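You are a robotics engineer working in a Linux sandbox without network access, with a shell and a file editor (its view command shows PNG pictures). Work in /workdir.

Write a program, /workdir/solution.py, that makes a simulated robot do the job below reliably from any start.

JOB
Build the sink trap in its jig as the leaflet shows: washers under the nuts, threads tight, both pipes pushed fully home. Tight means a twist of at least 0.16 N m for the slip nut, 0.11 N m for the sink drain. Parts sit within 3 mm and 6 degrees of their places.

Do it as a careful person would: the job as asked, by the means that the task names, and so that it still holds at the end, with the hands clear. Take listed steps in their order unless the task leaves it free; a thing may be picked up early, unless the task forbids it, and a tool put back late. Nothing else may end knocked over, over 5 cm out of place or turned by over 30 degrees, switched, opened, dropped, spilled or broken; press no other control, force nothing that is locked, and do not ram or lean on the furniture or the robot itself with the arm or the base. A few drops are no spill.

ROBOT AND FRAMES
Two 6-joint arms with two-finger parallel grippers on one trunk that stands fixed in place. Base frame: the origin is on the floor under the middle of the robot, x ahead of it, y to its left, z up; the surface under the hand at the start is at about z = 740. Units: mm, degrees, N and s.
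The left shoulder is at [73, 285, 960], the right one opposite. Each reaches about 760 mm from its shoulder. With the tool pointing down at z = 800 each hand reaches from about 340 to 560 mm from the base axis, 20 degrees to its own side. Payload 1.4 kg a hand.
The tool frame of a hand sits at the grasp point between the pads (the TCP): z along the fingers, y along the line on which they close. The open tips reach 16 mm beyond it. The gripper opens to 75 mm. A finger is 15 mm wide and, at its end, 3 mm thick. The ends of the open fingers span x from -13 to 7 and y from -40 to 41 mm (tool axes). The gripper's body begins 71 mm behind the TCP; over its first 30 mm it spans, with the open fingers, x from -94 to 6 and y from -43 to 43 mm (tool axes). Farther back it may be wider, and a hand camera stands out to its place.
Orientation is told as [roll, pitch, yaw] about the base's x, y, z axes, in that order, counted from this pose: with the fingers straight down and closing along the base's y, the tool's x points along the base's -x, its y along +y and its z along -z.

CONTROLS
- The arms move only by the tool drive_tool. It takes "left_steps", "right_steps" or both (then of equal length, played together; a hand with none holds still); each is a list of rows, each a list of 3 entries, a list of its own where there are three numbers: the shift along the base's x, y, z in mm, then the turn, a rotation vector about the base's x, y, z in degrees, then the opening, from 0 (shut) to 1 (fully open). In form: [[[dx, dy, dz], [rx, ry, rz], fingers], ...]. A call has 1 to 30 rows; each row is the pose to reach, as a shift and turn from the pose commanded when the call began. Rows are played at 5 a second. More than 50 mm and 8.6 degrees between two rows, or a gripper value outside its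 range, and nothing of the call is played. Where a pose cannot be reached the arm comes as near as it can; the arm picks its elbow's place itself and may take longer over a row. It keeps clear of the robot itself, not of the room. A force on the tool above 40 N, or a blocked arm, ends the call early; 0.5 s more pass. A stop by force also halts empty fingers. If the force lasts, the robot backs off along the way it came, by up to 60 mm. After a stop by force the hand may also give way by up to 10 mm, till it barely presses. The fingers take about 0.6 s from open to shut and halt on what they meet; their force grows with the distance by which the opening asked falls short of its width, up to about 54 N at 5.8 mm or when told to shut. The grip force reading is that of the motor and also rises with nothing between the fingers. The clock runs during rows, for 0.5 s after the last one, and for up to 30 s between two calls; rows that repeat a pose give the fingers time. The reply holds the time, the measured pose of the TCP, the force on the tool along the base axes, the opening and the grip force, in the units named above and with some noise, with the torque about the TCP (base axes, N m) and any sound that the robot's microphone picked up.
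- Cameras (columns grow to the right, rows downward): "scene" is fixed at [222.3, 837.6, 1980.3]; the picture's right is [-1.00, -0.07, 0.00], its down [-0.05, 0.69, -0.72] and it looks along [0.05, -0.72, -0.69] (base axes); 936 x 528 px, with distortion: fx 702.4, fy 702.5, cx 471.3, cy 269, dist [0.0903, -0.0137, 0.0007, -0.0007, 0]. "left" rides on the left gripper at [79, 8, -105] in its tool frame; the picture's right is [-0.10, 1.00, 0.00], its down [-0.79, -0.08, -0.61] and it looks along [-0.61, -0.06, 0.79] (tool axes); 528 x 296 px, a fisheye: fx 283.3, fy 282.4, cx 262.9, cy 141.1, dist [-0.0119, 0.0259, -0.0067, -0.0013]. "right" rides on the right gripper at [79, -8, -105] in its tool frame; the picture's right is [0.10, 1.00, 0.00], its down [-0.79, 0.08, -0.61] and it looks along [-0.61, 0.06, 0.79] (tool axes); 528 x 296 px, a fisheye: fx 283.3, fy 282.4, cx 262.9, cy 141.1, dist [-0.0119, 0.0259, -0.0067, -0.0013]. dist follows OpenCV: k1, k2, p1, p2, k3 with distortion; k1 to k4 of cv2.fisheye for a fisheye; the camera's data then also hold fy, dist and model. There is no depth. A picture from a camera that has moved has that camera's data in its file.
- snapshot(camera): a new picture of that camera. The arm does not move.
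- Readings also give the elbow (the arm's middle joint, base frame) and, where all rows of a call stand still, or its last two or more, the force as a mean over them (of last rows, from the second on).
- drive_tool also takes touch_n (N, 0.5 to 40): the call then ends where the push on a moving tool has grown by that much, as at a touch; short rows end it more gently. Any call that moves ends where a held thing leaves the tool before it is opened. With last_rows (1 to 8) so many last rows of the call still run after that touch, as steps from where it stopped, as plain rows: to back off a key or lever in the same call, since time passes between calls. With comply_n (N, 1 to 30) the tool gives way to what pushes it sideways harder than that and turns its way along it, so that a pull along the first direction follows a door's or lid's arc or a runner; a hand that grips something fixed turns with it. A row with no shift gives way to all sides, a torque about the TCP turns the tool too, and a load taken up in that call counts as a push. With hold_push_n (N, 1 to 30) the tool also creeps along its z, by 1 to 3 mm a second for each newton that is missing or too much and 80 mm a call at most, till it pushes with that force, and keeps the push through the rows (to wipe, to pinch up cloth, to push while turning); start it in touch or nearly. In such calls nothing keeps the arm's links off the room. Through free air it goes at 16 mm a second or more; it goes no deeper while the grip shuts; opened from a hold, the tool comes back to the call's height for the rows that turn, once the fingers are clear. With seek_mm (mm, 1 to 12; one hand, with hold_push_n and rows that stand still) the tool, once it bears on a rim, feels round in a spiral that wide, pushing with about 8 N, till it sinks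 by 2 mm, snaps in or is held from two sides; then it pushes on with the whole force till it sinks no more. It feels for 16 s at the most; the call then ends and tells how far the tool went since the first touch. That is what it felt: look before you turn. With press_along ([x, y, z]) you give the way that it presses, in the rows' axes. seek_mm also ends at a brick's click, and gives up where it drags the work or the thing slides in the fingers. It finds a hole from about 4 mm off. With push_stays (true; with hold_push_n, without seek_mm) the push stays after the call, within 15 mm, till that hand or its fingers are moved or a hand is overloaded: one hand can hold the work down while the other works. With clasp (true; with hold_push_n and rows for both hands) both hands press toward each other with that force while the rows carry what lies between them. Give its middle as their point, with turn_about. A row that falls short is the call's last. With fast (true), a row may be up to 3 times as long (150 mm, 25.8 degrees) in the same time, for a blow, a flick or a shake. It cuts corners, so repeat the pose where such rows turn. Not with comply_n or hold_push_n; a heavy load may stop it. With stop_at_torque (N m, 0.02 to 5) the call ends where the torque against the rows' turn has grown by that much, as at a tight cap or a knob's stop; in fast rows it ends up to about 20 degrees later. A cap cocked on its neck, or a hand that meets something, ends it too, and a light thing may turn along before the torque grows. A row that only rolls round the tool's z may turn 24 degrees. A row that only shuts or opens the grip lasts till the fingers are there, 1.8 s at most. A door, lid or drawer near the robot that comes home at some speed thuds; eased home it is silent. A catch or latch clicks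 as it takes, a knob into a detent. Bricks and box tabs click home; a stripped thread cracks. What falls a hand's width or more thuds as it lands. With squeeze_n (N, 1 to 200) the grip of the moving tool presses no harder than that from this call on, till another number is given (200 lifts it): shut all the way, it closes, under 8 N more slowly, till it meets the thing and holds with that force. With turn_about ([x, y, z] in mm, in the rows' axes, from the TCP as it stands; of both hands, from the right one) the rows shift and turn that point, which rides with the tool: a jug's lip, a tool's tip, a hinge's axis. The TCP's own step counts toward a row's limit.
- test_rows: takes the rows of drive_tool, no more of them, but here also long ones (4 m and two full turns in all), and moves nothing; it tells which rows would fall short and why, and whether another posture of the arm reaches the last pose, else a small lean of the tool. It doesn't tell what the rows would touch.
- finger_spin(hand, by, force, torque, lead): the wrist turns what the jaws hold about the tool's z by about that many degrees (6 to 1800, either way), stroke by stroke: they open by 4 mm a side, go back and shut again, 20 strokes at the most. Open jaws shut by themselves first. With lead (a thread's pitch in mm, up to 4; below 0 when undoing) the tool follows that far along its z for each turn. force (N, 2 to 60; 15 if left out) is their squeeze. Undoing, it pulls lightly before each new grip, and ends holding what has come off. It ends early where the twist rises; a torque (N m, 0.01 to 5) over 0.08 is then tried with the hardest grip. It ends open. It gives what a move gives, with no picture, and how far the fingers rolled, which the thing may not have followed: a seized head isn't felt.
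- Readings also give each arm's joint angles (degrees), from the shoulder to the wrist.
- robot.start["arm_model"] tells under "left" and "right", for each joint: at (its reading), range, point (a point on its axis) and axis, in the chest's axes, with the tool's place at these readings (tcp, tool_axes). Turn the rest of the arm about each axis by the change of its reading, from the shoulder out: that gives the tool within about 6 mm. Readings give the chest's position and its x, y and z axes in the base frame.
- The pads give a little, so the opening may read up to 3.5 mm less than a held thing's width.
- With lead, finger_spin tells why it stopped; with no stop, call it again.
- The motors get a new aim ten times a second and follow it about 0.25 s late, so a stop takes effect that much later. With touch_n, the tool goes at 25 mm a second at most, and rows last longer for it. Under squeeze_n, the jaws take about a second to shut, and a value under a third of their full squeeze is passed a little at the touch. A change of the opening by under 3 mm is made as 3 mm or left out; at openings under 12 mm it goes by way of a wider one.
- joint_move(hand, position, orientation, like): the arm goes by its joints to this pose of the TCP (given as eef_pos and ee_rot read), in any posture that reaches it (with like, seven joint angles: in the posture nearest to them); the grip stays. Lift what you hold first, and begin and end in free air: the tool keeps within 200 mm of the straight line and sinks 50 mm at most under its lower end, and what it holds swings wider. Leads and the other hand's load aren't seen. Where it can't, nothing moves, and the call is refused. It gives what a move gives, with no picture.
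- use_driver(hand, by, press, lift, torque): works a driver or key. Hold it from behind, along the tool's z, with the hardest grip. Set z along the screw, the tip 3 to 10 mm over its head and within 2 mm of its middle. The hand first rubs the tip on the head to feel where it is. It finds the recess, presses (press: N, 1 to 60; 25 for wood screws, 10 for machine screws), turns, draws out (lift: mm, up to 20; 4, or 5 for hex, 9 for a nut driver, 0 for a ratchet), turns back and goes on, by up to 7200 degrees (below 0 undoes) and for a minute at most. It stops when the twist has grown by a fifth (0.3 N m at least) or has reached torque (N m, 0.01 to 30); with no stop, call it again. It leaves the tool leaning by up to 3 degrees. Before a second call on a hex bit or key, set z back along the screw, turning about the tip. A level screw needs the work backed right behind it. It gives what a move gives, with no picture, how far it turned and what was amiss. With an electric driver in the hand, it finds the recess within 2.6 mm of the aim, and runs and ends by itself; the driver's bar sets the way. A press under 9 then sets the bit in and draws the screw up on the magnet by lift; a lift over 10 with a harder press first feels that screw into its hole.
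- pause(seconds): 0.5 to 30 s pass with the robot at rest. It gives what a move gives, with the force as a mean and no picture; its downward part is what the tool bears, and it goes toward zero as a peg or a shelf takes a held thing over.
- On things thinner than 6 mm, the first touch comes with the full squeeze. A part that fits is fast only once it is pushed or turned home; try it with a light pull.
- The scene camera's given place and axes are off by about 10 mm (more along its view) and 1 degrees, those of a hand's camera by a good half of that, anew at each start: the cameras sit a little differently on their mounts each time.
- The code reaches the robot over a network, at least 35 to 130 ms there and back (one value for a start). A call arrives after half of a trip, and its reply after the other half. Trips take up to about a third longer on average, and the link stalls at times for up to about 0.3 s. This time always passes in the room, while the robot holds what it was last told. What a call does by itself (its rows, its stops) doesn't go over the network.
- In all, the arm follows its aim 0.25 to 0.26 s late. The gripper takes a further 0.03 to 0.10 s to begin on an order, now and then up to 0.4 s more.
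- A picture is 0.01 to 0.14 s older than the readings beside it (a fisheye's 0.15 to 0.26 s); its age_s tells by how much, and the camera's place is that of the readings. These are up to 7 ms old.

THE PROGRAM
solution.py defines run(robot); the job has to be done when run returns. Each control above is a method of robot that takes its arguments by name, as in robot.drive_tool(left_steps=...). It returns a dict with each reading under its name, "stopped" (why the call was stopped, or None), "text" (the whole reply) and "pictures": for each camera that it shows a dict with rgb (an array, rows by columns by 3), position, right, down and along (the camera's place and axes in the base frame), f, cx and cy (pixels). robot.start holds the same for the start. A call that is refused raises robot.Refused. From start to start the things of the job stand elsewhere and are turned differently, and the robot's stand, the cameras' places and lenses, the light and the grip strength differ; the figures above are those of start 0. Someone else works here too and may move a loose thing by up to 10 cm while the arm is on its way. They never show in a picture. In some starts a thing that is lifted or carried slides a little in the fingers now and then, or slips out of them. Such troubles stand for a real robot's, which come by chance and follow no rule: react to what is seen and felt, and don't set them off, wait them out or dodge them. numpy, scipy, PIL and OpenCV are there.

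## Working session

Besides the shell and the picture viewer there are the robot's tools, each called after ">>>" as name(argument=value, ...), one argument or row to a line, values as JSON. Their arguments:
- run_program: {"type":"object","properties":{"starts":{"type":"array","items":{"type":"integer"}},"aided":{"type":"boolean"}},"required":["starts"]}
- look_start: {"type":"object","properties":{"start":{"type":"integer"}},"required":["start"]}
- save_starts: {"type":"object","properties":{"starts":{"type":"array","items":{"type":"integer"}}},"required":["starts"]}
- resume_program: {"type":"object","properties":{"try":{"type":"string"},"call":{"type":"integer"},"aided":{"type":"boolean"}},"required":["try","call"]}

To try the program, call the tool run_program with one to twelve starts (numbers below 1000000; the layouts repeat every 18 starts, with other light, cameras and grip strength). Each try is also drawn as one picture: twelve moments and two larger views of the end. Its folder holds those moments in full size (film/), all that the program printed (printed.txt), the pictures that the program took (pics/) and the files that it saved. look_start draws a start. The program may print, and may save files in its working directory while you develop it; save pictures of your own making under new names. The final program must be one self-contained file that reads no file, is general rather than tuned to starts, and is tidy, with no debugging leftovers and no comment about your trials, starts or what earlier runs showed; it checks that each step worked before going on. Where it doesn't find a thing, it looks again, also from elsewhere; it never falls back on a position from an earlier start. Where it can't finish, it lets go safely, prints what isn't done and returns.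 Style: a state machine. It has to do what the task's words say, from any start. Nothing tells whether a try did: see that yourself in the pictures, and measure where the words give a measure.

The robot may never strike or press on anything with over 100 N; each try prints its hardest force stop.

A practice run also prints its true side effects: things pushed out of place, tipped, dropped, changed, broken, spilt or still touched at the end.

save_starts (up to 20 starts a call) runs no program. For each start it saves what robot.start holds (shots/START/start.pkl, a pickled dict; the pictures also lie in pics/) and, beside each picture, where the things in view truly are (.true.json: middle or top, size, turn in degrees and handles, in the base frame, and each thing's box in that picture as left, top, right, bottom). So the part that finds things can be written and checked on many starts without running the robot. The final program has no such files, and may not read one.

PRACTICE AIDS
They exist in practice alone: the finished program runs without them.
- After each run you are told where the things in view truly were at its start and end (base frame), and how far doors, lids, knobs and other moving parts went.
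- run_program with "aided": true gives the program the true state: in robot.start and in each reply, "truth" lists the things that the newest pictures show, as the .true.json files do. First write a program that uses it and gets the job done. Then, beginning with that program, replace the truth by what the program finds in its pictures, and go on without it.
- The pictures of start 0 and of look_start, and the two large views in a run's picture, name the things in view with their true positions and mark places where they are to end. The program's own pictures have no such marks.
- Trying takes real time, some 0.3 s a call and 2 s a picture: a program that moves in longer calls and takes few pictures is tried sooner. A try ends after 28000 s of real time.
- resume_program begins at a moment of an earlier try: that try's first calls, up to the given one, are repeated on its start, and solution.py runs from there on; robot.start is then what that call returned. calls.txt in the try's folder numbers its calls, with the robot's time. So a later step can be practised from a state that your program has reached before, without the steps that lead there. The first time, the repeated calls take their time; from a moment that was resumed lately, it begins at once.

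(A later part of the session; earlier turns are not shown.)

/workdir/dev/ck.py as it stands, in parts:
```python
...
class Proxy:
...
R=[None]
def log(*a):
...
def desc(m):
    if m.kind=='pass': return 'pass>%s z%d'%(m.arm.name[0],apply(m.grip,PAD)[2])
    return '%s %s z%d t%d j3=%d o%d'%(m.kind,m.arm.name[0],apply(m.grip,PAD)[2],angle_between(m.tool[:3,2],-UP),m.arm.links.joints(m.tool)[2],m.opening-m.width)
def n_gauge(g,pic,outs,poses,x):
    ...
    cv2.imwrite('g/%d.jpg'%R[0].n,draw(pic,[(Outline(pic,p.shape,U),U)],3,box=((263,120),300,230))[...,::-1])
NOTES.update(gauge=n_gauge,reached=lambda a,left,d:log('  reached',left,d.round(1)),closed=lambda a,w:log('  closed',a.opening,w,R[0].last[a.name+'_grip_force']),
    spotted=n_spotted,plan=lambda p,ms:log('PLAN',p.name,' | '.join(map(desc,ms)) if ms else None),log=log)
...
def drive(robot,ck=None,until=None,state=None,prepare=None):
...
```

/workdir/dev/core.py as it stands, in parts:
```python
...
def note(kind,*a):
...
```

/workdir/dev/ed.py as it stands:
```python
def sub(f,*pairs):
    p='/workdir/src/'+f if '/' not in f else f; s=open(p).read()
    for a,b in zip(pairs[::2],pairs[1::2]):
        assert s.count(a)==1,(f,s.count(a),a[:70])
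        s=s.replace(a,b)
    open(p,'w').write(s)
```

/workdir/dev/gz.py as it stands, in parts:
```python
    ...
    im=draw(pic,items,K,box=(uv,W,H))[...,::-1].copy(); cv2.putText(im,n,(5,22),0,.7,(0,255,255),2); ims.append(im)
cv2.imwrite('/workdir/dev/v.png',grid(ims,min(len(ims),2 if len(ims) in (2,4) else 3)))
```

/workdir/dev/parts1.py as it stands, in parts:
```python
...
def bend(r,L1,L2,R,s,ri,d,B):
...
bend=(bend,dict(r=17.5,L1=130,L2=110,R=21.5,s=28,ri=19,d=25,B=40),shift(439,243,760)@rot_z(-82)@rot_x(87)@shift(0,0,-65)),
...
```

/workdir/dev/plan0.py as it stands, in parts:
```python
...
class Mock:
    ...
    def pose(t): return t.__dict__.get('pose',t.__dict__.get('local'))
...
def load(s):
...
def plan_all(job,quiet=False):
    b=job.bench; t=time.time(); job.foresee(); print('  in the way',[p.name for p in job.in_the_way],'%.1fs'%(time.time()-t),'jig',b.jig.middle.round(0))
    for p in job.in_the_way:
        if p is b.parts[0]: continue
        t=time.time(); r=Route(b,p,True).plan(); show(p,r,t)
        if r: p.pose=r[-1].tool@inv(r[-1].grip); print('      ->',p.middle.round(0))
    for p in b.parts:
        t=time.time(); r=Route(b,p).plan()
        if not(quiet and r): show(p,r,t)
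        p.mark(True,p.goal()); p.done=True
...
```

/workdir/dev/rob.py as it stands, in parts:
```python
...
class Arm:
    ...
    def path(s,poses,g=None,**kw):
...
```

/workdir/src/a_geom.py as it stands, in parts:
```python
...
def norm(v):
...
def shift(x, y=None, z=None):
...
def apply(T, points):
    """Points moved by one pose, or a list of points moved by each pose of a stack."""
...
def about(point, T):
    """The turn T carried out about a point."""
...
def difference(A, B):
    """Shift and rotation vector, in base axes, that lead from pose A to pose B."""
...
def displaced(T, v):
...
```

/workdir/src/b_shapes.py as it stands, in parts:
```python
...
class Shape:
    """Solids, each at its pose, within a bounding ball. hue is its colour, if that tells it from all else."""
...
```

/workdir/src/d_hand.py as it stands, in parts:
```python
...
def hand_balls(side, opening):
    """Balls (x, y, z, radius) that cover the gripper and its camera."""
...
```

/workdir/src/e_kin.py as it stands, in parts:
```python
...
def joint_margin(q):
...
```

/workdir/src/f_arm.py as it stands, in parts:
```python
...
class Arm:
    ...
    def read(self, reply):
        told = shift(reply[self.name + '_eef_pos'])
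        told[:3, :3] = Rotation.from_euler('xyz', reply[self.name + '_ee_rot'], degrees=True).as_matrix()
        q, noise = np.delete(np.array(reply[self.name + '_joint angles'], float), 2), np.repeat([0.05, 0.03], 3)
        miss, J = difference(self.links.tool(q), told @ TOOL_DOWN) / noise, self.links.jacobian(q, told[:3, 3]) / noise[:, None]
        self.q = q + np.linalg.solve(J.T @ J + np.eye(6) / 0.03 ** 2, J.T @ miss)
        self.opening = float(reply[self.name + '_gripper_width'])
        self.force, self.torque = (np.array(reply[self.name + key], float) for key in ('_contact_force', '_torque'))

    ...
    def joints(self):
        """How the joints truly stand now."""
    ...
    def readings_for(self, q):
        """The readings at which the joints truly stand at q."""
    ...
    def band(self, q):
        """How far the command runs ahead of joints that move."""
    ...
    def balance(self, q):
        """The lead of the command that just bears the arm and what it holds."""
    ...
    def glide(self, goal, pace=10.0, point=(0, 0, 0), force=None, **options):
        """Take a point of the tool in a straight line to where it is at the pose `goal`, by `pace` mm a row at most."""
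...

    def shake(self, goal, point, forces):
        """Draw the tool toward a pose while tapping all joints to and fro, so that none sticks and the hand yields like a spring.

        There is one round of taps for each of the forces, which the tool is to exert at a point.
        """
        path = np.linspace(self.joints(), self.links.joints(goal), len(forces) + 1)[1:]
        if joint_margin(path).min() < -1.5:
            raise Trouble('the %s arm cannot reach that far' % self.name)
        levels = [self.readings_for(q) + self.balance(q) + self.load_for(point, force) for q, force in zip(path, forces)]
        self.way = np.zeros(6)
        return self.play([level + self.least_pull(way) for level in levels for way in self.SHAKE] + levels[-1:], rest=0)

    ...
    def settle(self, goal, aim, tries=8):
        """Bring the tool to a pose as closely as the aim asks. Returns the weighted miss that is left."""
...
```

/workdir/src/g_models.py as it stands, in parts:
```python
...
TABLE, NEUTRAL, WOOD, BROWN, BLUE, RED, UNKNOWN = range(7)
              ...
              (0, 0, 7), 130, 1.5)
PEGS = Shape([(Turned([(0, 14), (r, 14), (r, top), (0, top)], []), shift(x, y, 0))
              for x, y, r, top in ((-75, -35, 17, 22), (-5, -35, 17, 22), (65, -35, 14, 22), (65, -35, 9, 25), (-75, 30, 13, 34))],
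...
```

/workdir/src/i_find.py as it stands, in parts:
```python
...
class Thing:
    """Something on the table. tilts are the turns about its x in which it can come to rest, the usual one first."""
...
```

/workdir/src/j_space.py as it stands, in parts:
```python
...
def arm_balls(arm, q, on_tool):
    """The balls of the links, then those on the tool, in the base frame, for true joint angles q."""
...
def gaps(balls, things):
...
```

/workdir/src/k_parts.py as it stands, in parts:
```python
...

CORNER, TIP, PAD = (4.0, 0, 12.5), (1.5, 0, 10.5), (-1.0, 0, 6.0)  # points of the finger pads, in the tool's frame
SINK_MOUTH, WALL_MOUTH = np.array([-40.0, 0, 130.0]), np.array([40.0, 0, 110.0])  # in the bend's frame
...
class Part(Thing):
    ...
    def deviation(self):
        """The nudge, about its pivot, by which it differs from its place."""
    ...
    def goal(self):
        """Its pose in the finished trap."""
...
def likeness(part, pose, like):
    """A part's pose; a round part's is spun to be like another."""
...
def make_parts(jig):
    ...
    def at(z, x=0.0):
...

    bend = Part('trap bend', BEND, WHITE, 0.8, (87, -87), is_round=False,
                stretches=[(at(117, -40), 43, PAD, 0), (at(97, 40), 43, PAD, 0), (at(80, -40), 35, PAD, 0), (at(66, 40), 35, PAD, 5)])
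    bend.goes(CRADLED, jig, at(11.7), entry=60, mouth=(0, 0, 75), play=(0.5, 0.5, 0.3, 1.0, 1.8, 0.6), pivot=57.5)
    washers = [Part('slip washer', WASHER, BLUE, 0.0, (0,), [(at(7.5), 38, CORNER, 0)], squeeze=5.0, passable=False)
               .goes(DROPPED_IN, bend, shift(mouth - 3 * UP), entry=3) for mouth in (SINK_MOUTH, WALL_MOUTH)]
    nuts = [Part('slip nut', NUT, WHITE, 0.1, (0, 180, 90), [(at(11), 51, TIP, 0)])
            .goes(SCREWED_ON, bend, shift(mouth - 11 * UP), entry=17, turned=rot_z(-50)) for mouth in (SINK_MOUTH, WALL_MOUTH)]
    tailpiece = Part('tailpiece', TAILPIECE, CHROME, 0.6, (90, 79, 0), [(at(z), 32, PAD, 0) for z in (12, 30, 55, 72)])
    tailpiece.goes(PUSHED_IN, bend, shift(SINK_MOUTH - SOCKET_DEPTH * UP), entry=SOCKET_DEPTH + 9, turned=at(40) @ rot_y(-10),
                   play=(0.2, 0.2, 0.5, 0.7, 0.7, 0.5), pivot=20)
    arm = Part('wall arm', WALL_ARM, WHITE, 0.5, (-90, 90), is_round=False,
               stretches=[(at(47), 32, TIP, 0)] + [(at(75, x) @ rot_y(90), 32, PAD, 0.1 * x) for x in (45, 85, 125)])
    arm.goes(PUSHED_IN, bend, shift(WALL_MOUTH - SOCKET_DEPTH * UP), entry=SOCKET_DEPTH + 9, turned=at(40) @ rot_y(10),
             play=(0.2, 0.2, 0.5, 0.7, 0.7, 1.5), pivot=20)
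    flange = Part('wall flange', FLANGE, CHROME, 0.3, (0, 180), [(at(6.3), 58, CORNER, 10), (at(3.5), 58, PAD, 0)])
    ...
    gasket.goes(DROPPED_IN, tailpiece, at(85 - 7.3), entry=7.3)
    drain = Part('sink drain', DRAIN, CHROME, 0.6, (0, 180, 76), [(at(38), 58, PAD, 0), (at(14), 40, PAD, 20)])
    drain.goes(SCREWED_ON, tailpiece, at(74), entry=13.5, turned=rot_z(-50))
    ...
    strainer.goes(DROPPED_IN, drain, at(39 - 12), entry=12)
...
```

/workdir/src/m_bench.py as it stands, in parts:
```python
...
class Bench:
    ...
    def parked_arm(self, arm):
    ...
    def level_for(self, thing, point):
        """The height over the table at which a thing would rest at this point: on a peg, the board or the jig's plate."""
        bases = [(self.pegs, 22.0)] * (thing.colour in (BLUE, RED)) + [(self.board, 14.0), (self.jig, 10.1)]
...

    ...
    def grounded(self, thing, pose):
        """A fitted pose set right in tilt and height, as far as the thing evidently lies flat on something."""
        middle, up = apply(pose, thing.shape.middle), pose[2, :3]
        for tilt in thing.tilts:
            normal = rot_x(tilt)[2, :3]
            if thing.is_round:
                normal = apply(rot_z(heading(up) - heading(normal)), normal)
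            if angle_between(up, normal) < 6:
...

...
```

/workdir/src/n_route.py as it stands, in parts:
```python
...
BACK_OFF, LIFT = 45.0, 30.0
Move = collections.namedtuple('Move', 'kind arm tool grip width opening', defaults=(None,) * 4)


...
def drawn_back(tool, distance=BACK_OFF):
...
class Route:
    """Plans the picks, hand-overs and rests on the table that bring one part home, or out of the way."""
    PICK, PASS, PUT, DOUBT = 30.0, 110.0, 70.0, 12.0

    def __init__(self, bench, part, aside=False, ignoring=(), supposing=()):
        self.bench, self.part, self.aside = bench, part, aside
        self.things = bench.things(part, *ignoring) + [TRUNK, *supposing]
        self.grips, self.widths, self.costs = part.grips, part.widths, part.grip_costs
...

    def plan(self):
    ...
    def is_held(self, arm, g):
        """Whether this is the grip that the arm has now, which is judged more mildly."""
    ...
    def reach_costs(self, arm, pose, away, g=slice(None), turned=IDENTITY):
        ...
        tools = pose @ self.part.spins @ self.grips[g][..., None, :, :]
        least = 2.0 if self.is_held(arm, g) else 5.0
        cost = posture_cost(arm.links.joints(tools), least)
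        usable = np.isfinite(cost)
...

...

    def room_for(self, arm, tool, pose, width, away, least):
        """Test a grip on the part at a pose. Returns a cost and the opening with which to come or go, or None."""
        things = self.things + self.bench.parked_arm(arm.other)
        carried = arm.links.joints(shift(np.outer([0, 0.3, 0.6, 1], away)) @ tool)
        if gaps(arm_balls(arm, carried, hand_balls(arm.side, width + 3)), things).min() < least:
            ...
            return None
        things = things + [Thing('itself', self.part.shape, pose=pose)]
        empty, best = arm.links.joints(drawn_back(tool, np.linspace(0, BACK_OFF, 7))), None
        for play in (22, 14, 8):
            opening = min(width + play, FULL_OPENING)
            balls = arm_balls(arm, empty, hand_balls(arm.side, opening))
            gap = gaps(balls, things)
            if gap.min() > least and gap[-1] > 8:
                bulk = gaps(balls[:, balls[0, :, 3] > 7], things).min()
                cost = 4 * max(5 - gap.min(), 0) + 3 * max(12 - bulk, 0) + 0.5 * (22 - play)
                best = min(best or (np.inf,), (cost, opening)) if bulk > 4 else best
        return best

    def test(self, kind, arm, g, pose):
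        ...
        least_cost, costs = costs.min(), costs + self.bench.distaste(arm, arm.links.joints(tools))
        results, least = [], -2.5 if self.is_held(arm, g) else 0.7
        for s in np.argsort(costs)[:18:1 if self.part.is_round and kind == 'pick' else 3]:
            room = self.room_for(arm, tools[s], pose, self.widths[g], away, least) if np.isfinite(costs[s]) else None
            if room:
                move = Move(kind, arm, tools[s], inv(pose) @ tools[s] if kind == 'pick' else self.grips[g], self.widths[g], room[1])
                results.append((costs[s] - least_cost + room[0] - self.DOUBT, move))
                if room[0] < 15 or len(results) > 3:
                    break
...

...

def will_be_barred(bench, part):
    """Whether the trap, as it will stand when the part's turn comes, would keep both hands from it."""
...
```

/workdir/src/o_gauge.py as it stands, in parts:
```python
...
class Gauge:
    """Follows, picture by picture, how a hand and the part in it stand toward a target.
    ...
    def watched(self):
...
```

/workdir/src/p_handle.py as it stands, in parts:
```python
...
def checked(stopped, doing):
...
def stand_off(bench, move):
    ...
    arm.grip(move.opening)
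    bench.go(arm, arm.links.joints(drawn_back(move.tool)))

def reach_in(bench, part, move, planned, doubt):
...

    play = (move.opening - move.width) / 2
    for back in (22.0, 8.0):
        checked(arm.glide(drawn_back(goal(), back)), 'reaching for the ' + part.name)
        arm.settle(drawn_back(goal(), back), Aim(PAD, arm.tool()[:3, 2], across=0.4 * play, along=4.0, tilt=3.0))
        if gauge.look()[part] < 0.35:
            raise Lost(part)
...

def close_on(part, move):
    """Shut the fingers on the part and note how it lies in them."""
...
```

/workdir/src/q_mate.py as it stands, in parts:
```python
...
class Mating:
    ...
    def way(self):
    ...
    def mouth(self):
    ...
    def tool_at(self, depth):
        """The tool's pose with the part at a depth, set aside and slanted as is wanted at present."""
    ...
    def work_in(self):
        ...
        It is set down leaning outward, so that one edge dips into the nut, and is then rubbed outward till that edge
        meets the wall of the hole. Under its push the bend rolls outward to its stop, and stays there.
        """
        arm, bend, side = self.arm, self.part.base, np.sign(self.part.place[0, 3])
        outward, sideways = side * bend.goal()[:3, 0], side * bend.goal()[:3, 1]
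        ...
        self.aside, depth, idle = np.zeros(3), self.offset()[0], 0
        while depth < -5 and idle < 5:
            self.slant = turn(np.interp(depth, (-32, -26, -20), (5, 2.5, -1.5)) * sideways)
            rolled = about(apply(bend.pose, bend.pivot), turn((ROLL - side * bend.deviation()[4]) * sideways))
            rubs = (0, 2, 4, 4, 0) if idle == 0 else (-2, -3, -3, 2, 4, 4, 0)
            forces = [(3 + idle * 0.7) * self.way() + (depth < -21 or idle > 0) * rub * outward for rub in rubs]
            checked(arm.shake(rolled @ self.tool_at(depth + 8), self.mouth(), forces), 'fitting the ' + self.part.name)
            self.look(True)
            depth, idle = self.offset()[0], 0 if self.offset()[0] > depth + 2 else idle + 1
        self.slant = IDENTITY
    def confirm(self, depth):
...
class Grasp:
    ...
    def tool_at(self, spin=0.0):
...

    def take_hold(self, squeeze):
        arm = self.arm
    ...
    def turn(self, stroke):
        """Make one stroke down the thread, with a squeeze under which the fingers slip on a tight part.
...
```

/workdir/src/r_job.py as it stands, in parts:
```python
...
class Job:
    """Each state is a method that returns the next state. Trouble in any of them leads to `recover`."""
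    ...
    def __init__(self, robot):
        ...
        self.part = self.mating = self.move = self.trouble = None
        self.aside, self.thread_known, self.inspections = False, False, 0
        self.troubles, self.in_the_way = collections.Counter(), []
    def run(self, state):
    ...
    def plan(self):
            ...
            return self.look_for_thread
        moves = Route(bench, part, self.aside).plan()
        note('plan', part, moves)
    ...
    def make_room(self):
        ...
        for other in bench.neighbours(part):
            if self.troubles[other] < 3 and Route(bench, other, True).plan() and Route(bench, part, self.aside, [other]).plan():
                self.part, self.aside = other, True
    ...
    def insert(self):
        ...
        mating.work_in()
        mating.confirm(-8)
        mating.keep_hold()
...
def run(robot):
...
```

```bash
cd /workdir/dev; cat > /tmp/e2.py <<'E'
import sys; sys.path.insert(0,'/workdir/dev')
from ed import sub
sub('k_parts.py','''CORNER, TIP, PAD = (4.0, 0, 12.5), (1.5, 0, 10.5), (-1.0, 0, 6.0)  # points''','''CORNER, TIP, HEEL, PAD = (4.0, 0, 12.5), (1.5, 0, 10.5), (-2.5, 0, 11.0), (-1.0, 0, 6.0)  # points''',
'''[(at(38), 58, PAD, 0), (at(14), 40, PAD, 20)]''','''[(at(38), 58, PAD, 0), (at(38), 58, HEEL, 40), (at(14), 40, PAD, 20)]''',
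'''[(at(z), 32, PAD, 0) for z in (12, 30, 55, 72)])''','''[(at(z), 32, PAD, 0) for z in (12, 30, 55, 72)] + [(at(35), 32, TIP, 40)])''')
sub('n_route.py','''Move = collections.namedtuple('Move', 'kind arm tool grip width opening', defaults=(None,) * 4)
''','''

class Move(collections.namedtuple('Move', 'kind arm tool grip width opening from_above', defaults=(None,) * 5)):
    def backed(self, tool, distance=BACK_OFF):
        """The pose of the empty hand on its way to or from the part."""
        return shift(np.multiply.outer(distance, UP)) @ tool if self.from_above else drawn_back(tool, distance)
''',
'''    """Plans the picks, hand-overs and rests on the table that bring one part home, or out of the way."""''',
'''    """Plans the picks, hand-overs and rests on the table that bring one part home, or out of the way.

    slack is by how many mm and degrees it may fall short of the usual clearances.
    """''',
'''ignoring=(), supposing=()):
        self.bench, self.part, self.aside = bench, part, aside
''','''ignoring=(), supposing=(), slack=0.0):
        self.bench, self.part, self.aside, self.slack = bench, part, aside, slack
''',
'''        least = 2.0 if self.is_held(arm, g) else 5.0
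''','''        least = 2.0 if self.is_held(arm, g) else 5.0 - self.slack
''',
'''    def room_for(self, arm, tool, pose, width, away, least):
        """Test a grip on the part at a pose. Returns a cost and the opening with which to come or go, or None."""
        things = self.things + self.bench.parked_arm(arm.other)
''','''    def room_for(self, move, pose, away, least):
        """Test a grip on the part at a pose. Returns a cost and the move with the best way to come or go, or None."""
        arm, tool, width = move.arm, move.tool, move.width
        things = self.things + self.bench.parked_arm(arm.other)
''',
'''        things = things + [Thing('itself', self.part.shape, pose=pose)]
        empty, best = arm.links.joints(drawn_back(tool, np.linspace(0, BACK_OFF, 7))), None
        for play in (22, 14, 8):
            opening = min(width + play, FULL_OPENING)
            balls = arm_balls(arm, empty, hand_balls(arm.side, opening))
            gap = gaps(balls, things)
            if gap.min() > least and gap[-1] > 8:
                bulk = gaps(balls[:, balls[0, :, 3] > 7], things).min()
                cost = 4 * max(5 - gap.min(), 0) + 3 * max(12 - bulk, 0) + 0.5 * (22 - play)
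                best = min(best or (np.inf,), (cost, opening)) if bulk > 4 else best
        return best
''','''        things, options = things + [Thing('itself', self.part.shape, pose=pose)], []
        for from_above in (False, True)[:2 if move.kind == 'pick' else 1]:
            empty = arm.links.joints(move._replace(from_above=from_above).backed(tool, np.linspace(0, BACK_OFF, 7)))
            for play in (22, 14, 8) if joint_margin(empty).min() > 1 else ():
                opening = min(width + play, FULL_OPENING)
                balls = arm_balls(arm, empty, hand_balls(arm.side, opening))
                gap = gaps(balls, things)
                bulk = gaps(balls[:, balls[0, :, 3] > 7], things).min() if gap.min() > least and gap[-1] > 8 else -np.inf
                if bulk > 4 - 2 * self.slack:
                    cost = 4 * max(5 - gap.min(), 0) + 3 * max(12 - bulk, 0) + 0.5 * (22 - play) + 15 * from_above
                    options.append((cost, move._replace(opening=opening, from_above=from_above)))
            if any(cost < 25 for cost, _ in options):
                break
        return min(options, key=lambda option: option[0], default=None)
''',
'''-2.5 if self.is_held(arm, g) else 0.7''','''-2.5 if self.is_held(arm, g) else 0.7 - self.slack''',
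'''            room = self.room_for(arm, tools[s], pose, self.widths[g], away, least) if np.isfinite(costs[s]) else None
            if room:
                move = Move(kind, arm, tools[s], inv(pose) @ tools[s] if kind == 'pick' else self.grips[g], self.widths[g], room[1])
                results.append((costs[s] - least_cost + room[0] - self.DOUBT, move))
''','''            move = Move(kind, arm, tools[s], inv(pose) @ tools[s] if kind == 'pick' else self.grips[g], self.widths[g])
            room = self.room_for(move, pose, away, least) if np.isfinite(costs[s]) else None
            if room:
                results.append((costs[s] - least_cost + room[0] - self.DOUBT, room[1]))
''',
'''def will_be_barred(''','''def find_route(bench, part, aside=False, ignoring=()):
    return Route(bench, part, aside, ignoring).plan() or Route(bench, part, aside, ignoring, slack=2.5).plan()


def will_be_barred(''')
sub('r_job.py','''moves = Route(bench, part, self.aside).plan()''','''moves = find_route(bench, part, self.aside)''',
'''Route(bench, other, True).plan() and Route(bench, part, self.aside, [other]).plan()''','''find_route(bench, other, True) and find_route(bench, part, self.aside, [other])''')
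sub('p_handle.py','''arm.links.joints(drawn_back(move.tool)))''','''arm.links.joints(move.backed(move.tool)))''',
'''    play = (move.opening - move.width) / 2
    for back in (22.0, 8.0):
        checked(arm.glide(drawn_back(goal(), back)), 'reaching for the ' + part.name)
        arm.settle(drawn_back(goal(), back), Aim(PAD, arm.tool()[:3, 2], across=0.4 * play, along=4.0, tilt=3.0))
''','''    on_the_way = Aim(PAD, UP if move.from_above else move.tool[:3, 2], across=0.2 * (move.opening - move.width), along=4.0, tilt=3.0)
    for back in (22.0, 8.0):
        checked(arm.glide(move.backed(goal(), back)), 'reaching for the ' + part.name)
        arm.settle(move.backed(goal(), back), on_the_way)
''')
sub('/workdir/dev/plan0.py','r=Route(b,p,True).plan()','r=find_route(b,p,True)','r=Route(b,p).plan()','r=find_route(b,p)')
sub('/workdir/dev/ck.py',"m.opening-m.width)","m.opening-m.width)+' above'*bool(m.from_above)")
E
python /tmp/e2.py; python plan0.py 9 15 | grep -v 'washer\|flange\|wall arm\|bend'; python plan0.py 18 19 21 22 23 24 25 26
```

```text
9
  in the way ['sink drain', 'tailpiece'] 1.9s jig [ 509. -221.  770.]
  sink drain  0.4s [744.  81. 760.] pick l z37 t60 j3=30 o17 | put l z38 t60 j3=128 o17
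      -> [ 304. -124.  760.]
  tailpiece   2.0s [ 450. -194.  766.] pick r z55 t25 j3=131 o14 | put r z55 t0 j3=109 o22
      -> [241. -41. 756.]
  slip nut    0.3s [657.  48. 750.] pick l z15 t44 j3=54 o22 | put l z15 t45 j3=135 o22 | pick r z16 t30 j3=74 o22 | place r z16 t30 j3=94 o22
  slip nut    0.1s [576. 135. 750.] pick r z15 t45 j3=32 o22 | place r z15 t45 j3=120 o22
  tailpiece   0.4s [241. -41. 756.] pick r z55 t22 j3=83 o22 | place r z55 t67 j3=136 o22
  gasket      0.1s [ 446. -526.  767.] pick r z17 t30 j3=109 o22 | place r z17 t30 j3=83 o22
  sink drain  0.2s [ 304. -124.  760.] pick r z38 t30 j3=147 o17 | place r z38 t30 j3=80 o17
  strainer    0.0s [ 426. -300.  757.] pick r z32 t37 j3=140 o22 | place r z32 t37 j3=88 o22
15
  in the way ['strainer', 'tailpiece', 'slip nut'] 1.3s jig [512. -31. 770.]
  strainer    0.3s [ 601. -102.  757.] pick r z31 t52 j3=73 o14 | put r z31 t52 j3=123 o22
      -> [352.  90. 757.]
  tailpiece   1.1s [432. -56. 765.] pick l z54 t24 j3=85 o22 | put l z55 t7 j3=93 o22
      -> [307. -36. 756.]
  slip nut    0.3s [613. -35. 750.] pick r z16 t37 j3=37 o8 above | put r z16 t37 j3=100 o22
      -> [248. 154. 750.]
  slip nut    0.3s [248. 154. 750.] pick r z15 t45 j3=95 o22 | place r z15 t45 j3=88 o22
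  slip nut    0.2s [411. 308. 750.] pick l z16 t37 j3=142 o22 | place l z16 t37 j3=48 o14
  tailpiece   1.6s [307. -36. 756.] pick l z54 t45 j3=137 o22 above | place l z55 t45 j3=66 o22
  gasket      0.2s [ 361. -313.  767.] pick r z17 t45 j3=155 o22 | place r z17 t45 j3=81 o22
  sink drain  0.2s [319. 319. 760.] pick l z38 t44 j3=152 o17 | place l z38 t45 j3=80 o17
  strainer    0.0s [352.  90. 757.] pick l z31 t45 j3=149 o22 | place l z31 t45 j3=77 o22
18
  in the way [] 1.7s jig [ 319. -470.  770.]
19
  in the way [] 2.0s jig [518. -45. 770.]
21
  in the way [] 2.9s jig [507.  27. 770.]
22
  in the way [] 2.8s jig [522.  62. 770.]
23
  in the way ['strainer', 'gasket'] 1.7s jig [565.  32. 770.]
  strainer    0.4s [516.  31. 767.] pick l z31 t52 j3=111 o14 | put l z31 t52 j3=123 o22
      -> [362. -83. 757.]
  gasket      1.0s [ 448. -291.  756.] **** NONE
  gasket      1.0s [ 448. -291.  756.] **** NONE
24
  in the way [] 1.9s jig [512. -20. 770.]
25
  in the way ['strainer'] 2.5s jig [499.  76. 770.]
  strainer    0.3s [577. -39. 763.] pick r z31 t37 j3=52 o22 | put r z31 t52 j3=131 o22
      -> [232.  91. 757.]
26
  in the way [] 1.4s jig [554. -76. 770.]
```

```bash
cd /workdir/dev; cat > /tmp/e3.py <<'E'
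import sys; sys.path.insert(0,'/workdir/dev')
from ed import sub
sub('f_arm.py','''    def shake(self, goal, point, forces):
        """Draw the tool toward a pose while tapping all joints to and fro, so that none sticks and the hand yields like a spring.

        There is one round of taps for each of the forces, which the tool is to exert at a point.
        """
        path = np.linspace(self.joints(), self.links.joints(goal), len(forces) + 1)[1:]
''','''    def shake(self, goals, point, forces):
        """Draw the tool toward poses while tapping all joints to and fro, so that none sticks and the hand yields like a spring.

        There is one round of taps for each pose, with a force that the tool is to exert at a point.
        """
        path = self.links.joints(np.array(goals))
        path += np.linspace(self.joints() - path[-1], 0, len(path) + 1)[1:]
''')
sub('q_mate.py','''        meets the wall of the hole. Under its push the bend rolls outward to its stop, and stays there.
''','''        meets the wall of the hole. Under its push the bend rolls outward to its stop, and stays there.
        Where the pipe sticks, it is rubbed and rocked to and fro, in both directions by turns.
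''',
'''        while depth < -5 and idle < 5:
            self.slant = turn(np.interp(depth, (-32, -26, -20), (5, 2.5, -1.5)) * sideways)
            rolled = about(apply(bend.pose, bend.pivot), turn((ROLL - side * bend.deviation()[4]) * sideways))
            rubs = (0, 2, 4, 4, 0) if idle == 0 else (-2, -3, -3, 2, 4, 4, 0)
            forces = [(3 + idle * 0.7) * self.way() + (depth < -21 or idle > 0) * rub * outward for rub in rubs]
            checked(arm.shake(rolled @ self.tool_at(depth + 8), self.mouth(), forces), 'fitting the ' + self.part.name)
            self.look(True)
''','''        while depth < -5 and idle < 6:
            lean = np.interp(depth, (-32, -26, -20), (5, 2.5, -1.5)) * sideways
            rolled = about(apply(bend.pose, bend.pivot), turn((ROLL - side * bend.deviation()[4]) * sideways))
            rubs = np.outer((0, 2, 4, 4, 0), (depth < -21) * outward)
            if idle:
                rubs = np.outer((-2, -4, -1, 2, 4, 1, 0), outward if idle % 2 else sideways)
            goals = []
            for rub in rubs:
                self.slant = turn(lean + 0.6 * (idle > 0) * np.cross(UP, rub))
                goals.append(rolled @ self.tool_at(depth + 8))
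            checked(arm.shake(goals, self.mouth(), rubs + (3 + idle) * self.way()), 'fitting the ' + self.part.name)
            note('log', 'shaken', idle)
            self.look(True)
''')
sub('r_job.py','mating.confirm(-8)','mating.confirm(-12)')
sub('g_models.py','''PEGS = Shape(''','''PEG_TOPS = np.array([(x, -35, 22.0) for x in (-75, -5, 65)])
PEGS = Shape(''')
sub('m_bench.py','''        middle, up = apply(pose, thing.shape.middle), pose[2, :3]
''','''        middle, up = apply(pose, thing.shape.middle), pose[2, :3]
        for peg in apply(self.pegs.pose, PEG_TOPS) if thing.colour in (BLUE, RED) and self.pegs.pose is not None else ():
            if norm((peg - middle)[:2]) < 16:
                return shift(peg)
''','''        """The height over the table at which a thing would rest at this point: on a peg, the board or the jig's plate."""''',
'''        """The height over the table at which a thing would rest at this point: on a peg, the board or the jig's plate."""''')
E
python /tmp/e3.py; cat > t_mock.py <<'E'
"""dry run against an ideal robot without pictures, to catch slips of the pen"""
from plan0 import *
import inspect as ins, core
class Ideal:
    class Refused(Exception): pass
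    def __init__(s):
        s.start=Mock.start; s.t=0; s.strokes=0
    def attach(s,job): s.job=job; s.q={a.name:a.q.copy() for a in job.bench.arms}; s.w={'left':75,'right':75}; s.k={a.name:a.links for a in job.bench.arms}; s.true={n:q.copy() for n,q in s.q.items()}
    def reply(s):
        r=dict(stopped=None,time=s.t); names=[f.function for f in ins.stack(0)]
        for n,q in s.true.items():
            T=s.k[n].tool(q); r[n+'_eef_pos']=T[:3,3]; r[n+'_ee_rot']=Rotation.from_matrix((T@TOOL_DOWN)[:3,:3]).as_euler('xyz',degrees=True)
            r[n+'_joint angles']=np.insert(q,2,0); r[n+'_gripper_width']=s.w[n]; r[n+'_contact_force']=[0,0,0]; r[n+'_grip_force']=0
            r[n+'_torque']=[0,0,.4*('turn' in names and s.strokes>2)]
        if 'push' in names: r['heard']='snap'
        if 'turn' in names and 'grip' in names: s.strokes+=.5
        if 'let_go' in names: s.strokes=0
        return r
    def joint_move(s,hand,position,orientation,like): s.q[hand]=np.delete(like,2); s.true[hand]=s.q[hand].copy(); return s.reply()
    def drive_tool(s,squeeze_n=None,**k):
        (key,rows),=k.items(); n=key[:-6]; assert len(rows)<=30; T0=s.k[n].tool(s.q[n]); prev=np.zeros(6); arm=next(a for a in s.job.bench.arms if a.name==n)
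        fr={f.function:f.frame for f in ins.stack(0)}
        for d,r,f in rows:
            x=np.array(d+r); assert norm(x[:3]-prev[:3])<50 and norm(difference(displaced(T0,prev),displaced(T0,x))[3:])<8.6; prev=x
            s.q[n]=s.k[n].joints(displaced(T0,x)); s.t+=.2; c=s.q[n]-arm.balance(s.q[n]); b=arm.band(c)
            if 'push' not in fr and 'shake' not in fr: s.true[n]=np.clip(s.true[n],c-b,c+b)
        if 'shake' in fr: s.true[n]=arm.readings_for(arm.links.joints(fr['shake'].f_locals['goals'][-1]))
        if f>0: s.w[n]=75*f
        elif 'close_on' in fr: s.w[n]=fr['close_on'].f_locals['move'].width-1
        elif 'take_hold' in fr: s.w[n]=fr['take_hold'].f_locals['self'].width-1
        s.t+=.5
        return s.reply()
def look(g,touched=False):
    g.support={t:.9 for t in g.watched()}; g.in_view=list(g.support); p=g.target
    if isinstance(p,Part) and p.fitted and 'let_go' in [f.function for f in ins.stack(0)]+['let_go']*(p.how!=SCREWED_ON and p.how!=PUSHED_IN): p.local=likeness(p,p.place,p.local)
    return g.support
Gauge.look=look; Bench.look=lambda s,a:None; Bench.judge=lambda s,t,g,*a,**k:(.9,g); Job.look_for_thread=lambda s:(setattr(s,'thread_known',True),s.plan)[1]
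NOTES['spotted']=lambda *a:None; NOTES['state']=lambda j,s:log('STATE',s.__name__,j.part.name if j.part else '')
for s in sys.argv[1:]:
    job=load(s); robot=Ideal(); robot.attach(job); R[0]=Proxy(robot); open('log.txt','w')
    for a in job.bench.arms: a.robot=R[0]
    t=time.time(); job.run(job.foresee); print(s,'sim %.0f cpu %.0f'%(robot.t,time.time()-t),R[0].n); os.system('grep TROUBLE log.txt')
E
python t_mock.py 15 9 2>&1 | tail -30
```

```text
The trap is built.
15 sim 1026 cpu 30 562
The trap is built.
9 sim 1064 cpu 35 577
```

```bash
cd /workdir; cat > solution.py <<'E'
import sys; sys.path.insert(0,'/workdir/dev')
from ck import *
def run(robot): drive(robot,until=lambda j,s:R[0].last.get('time',0)>3000 or j.troubles[j.part]>5)
E
cp -r src bak/src_063; cat dev/brief.sh dev/sh.sh; df -h /workdir | tail -1
```

```text
#!/bin/bash
# usage: brief.sh run start [from-call] [to-call]
grep "TROUBLE\|EXAMINED\|STOPPED\|SOUND\|CRASH\|PLAN.*None\|HALT${X:+\|$X}" /workdir/runs/$1_start$2/log.txt | awk -v a=${3:-0} -v b=${4:-99999} '$1>=a && $1<=b' | sed 's/; the commanded pose.*//; s/drive_tool stopped in //; s/bend \[\([^]]*\)\]//; s/EXAMINED/EX/; s/TROUBLE/!!/; s/slip //g; s/  */ /g' | cut -c1-${W:-110}
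#!/bin/bash
# usage: sh.sh run start from to [exclude]
awk -v a=$3 -v b=$4 '$1>=a && $1<=b' /workdir/runs/$1_start$2/log.txt | grep -v "STATE plan\|STATE choose\|STATE handle\|reached${5:+\|$5}" | sed 's/depth //; s/; the commanded pose.*//; s/slip //g; s/ cpu=.*//; s/  */ /g' | cut -c1-${W:-150}
/dev/vda        252G  8.4G   73G  11% /
```

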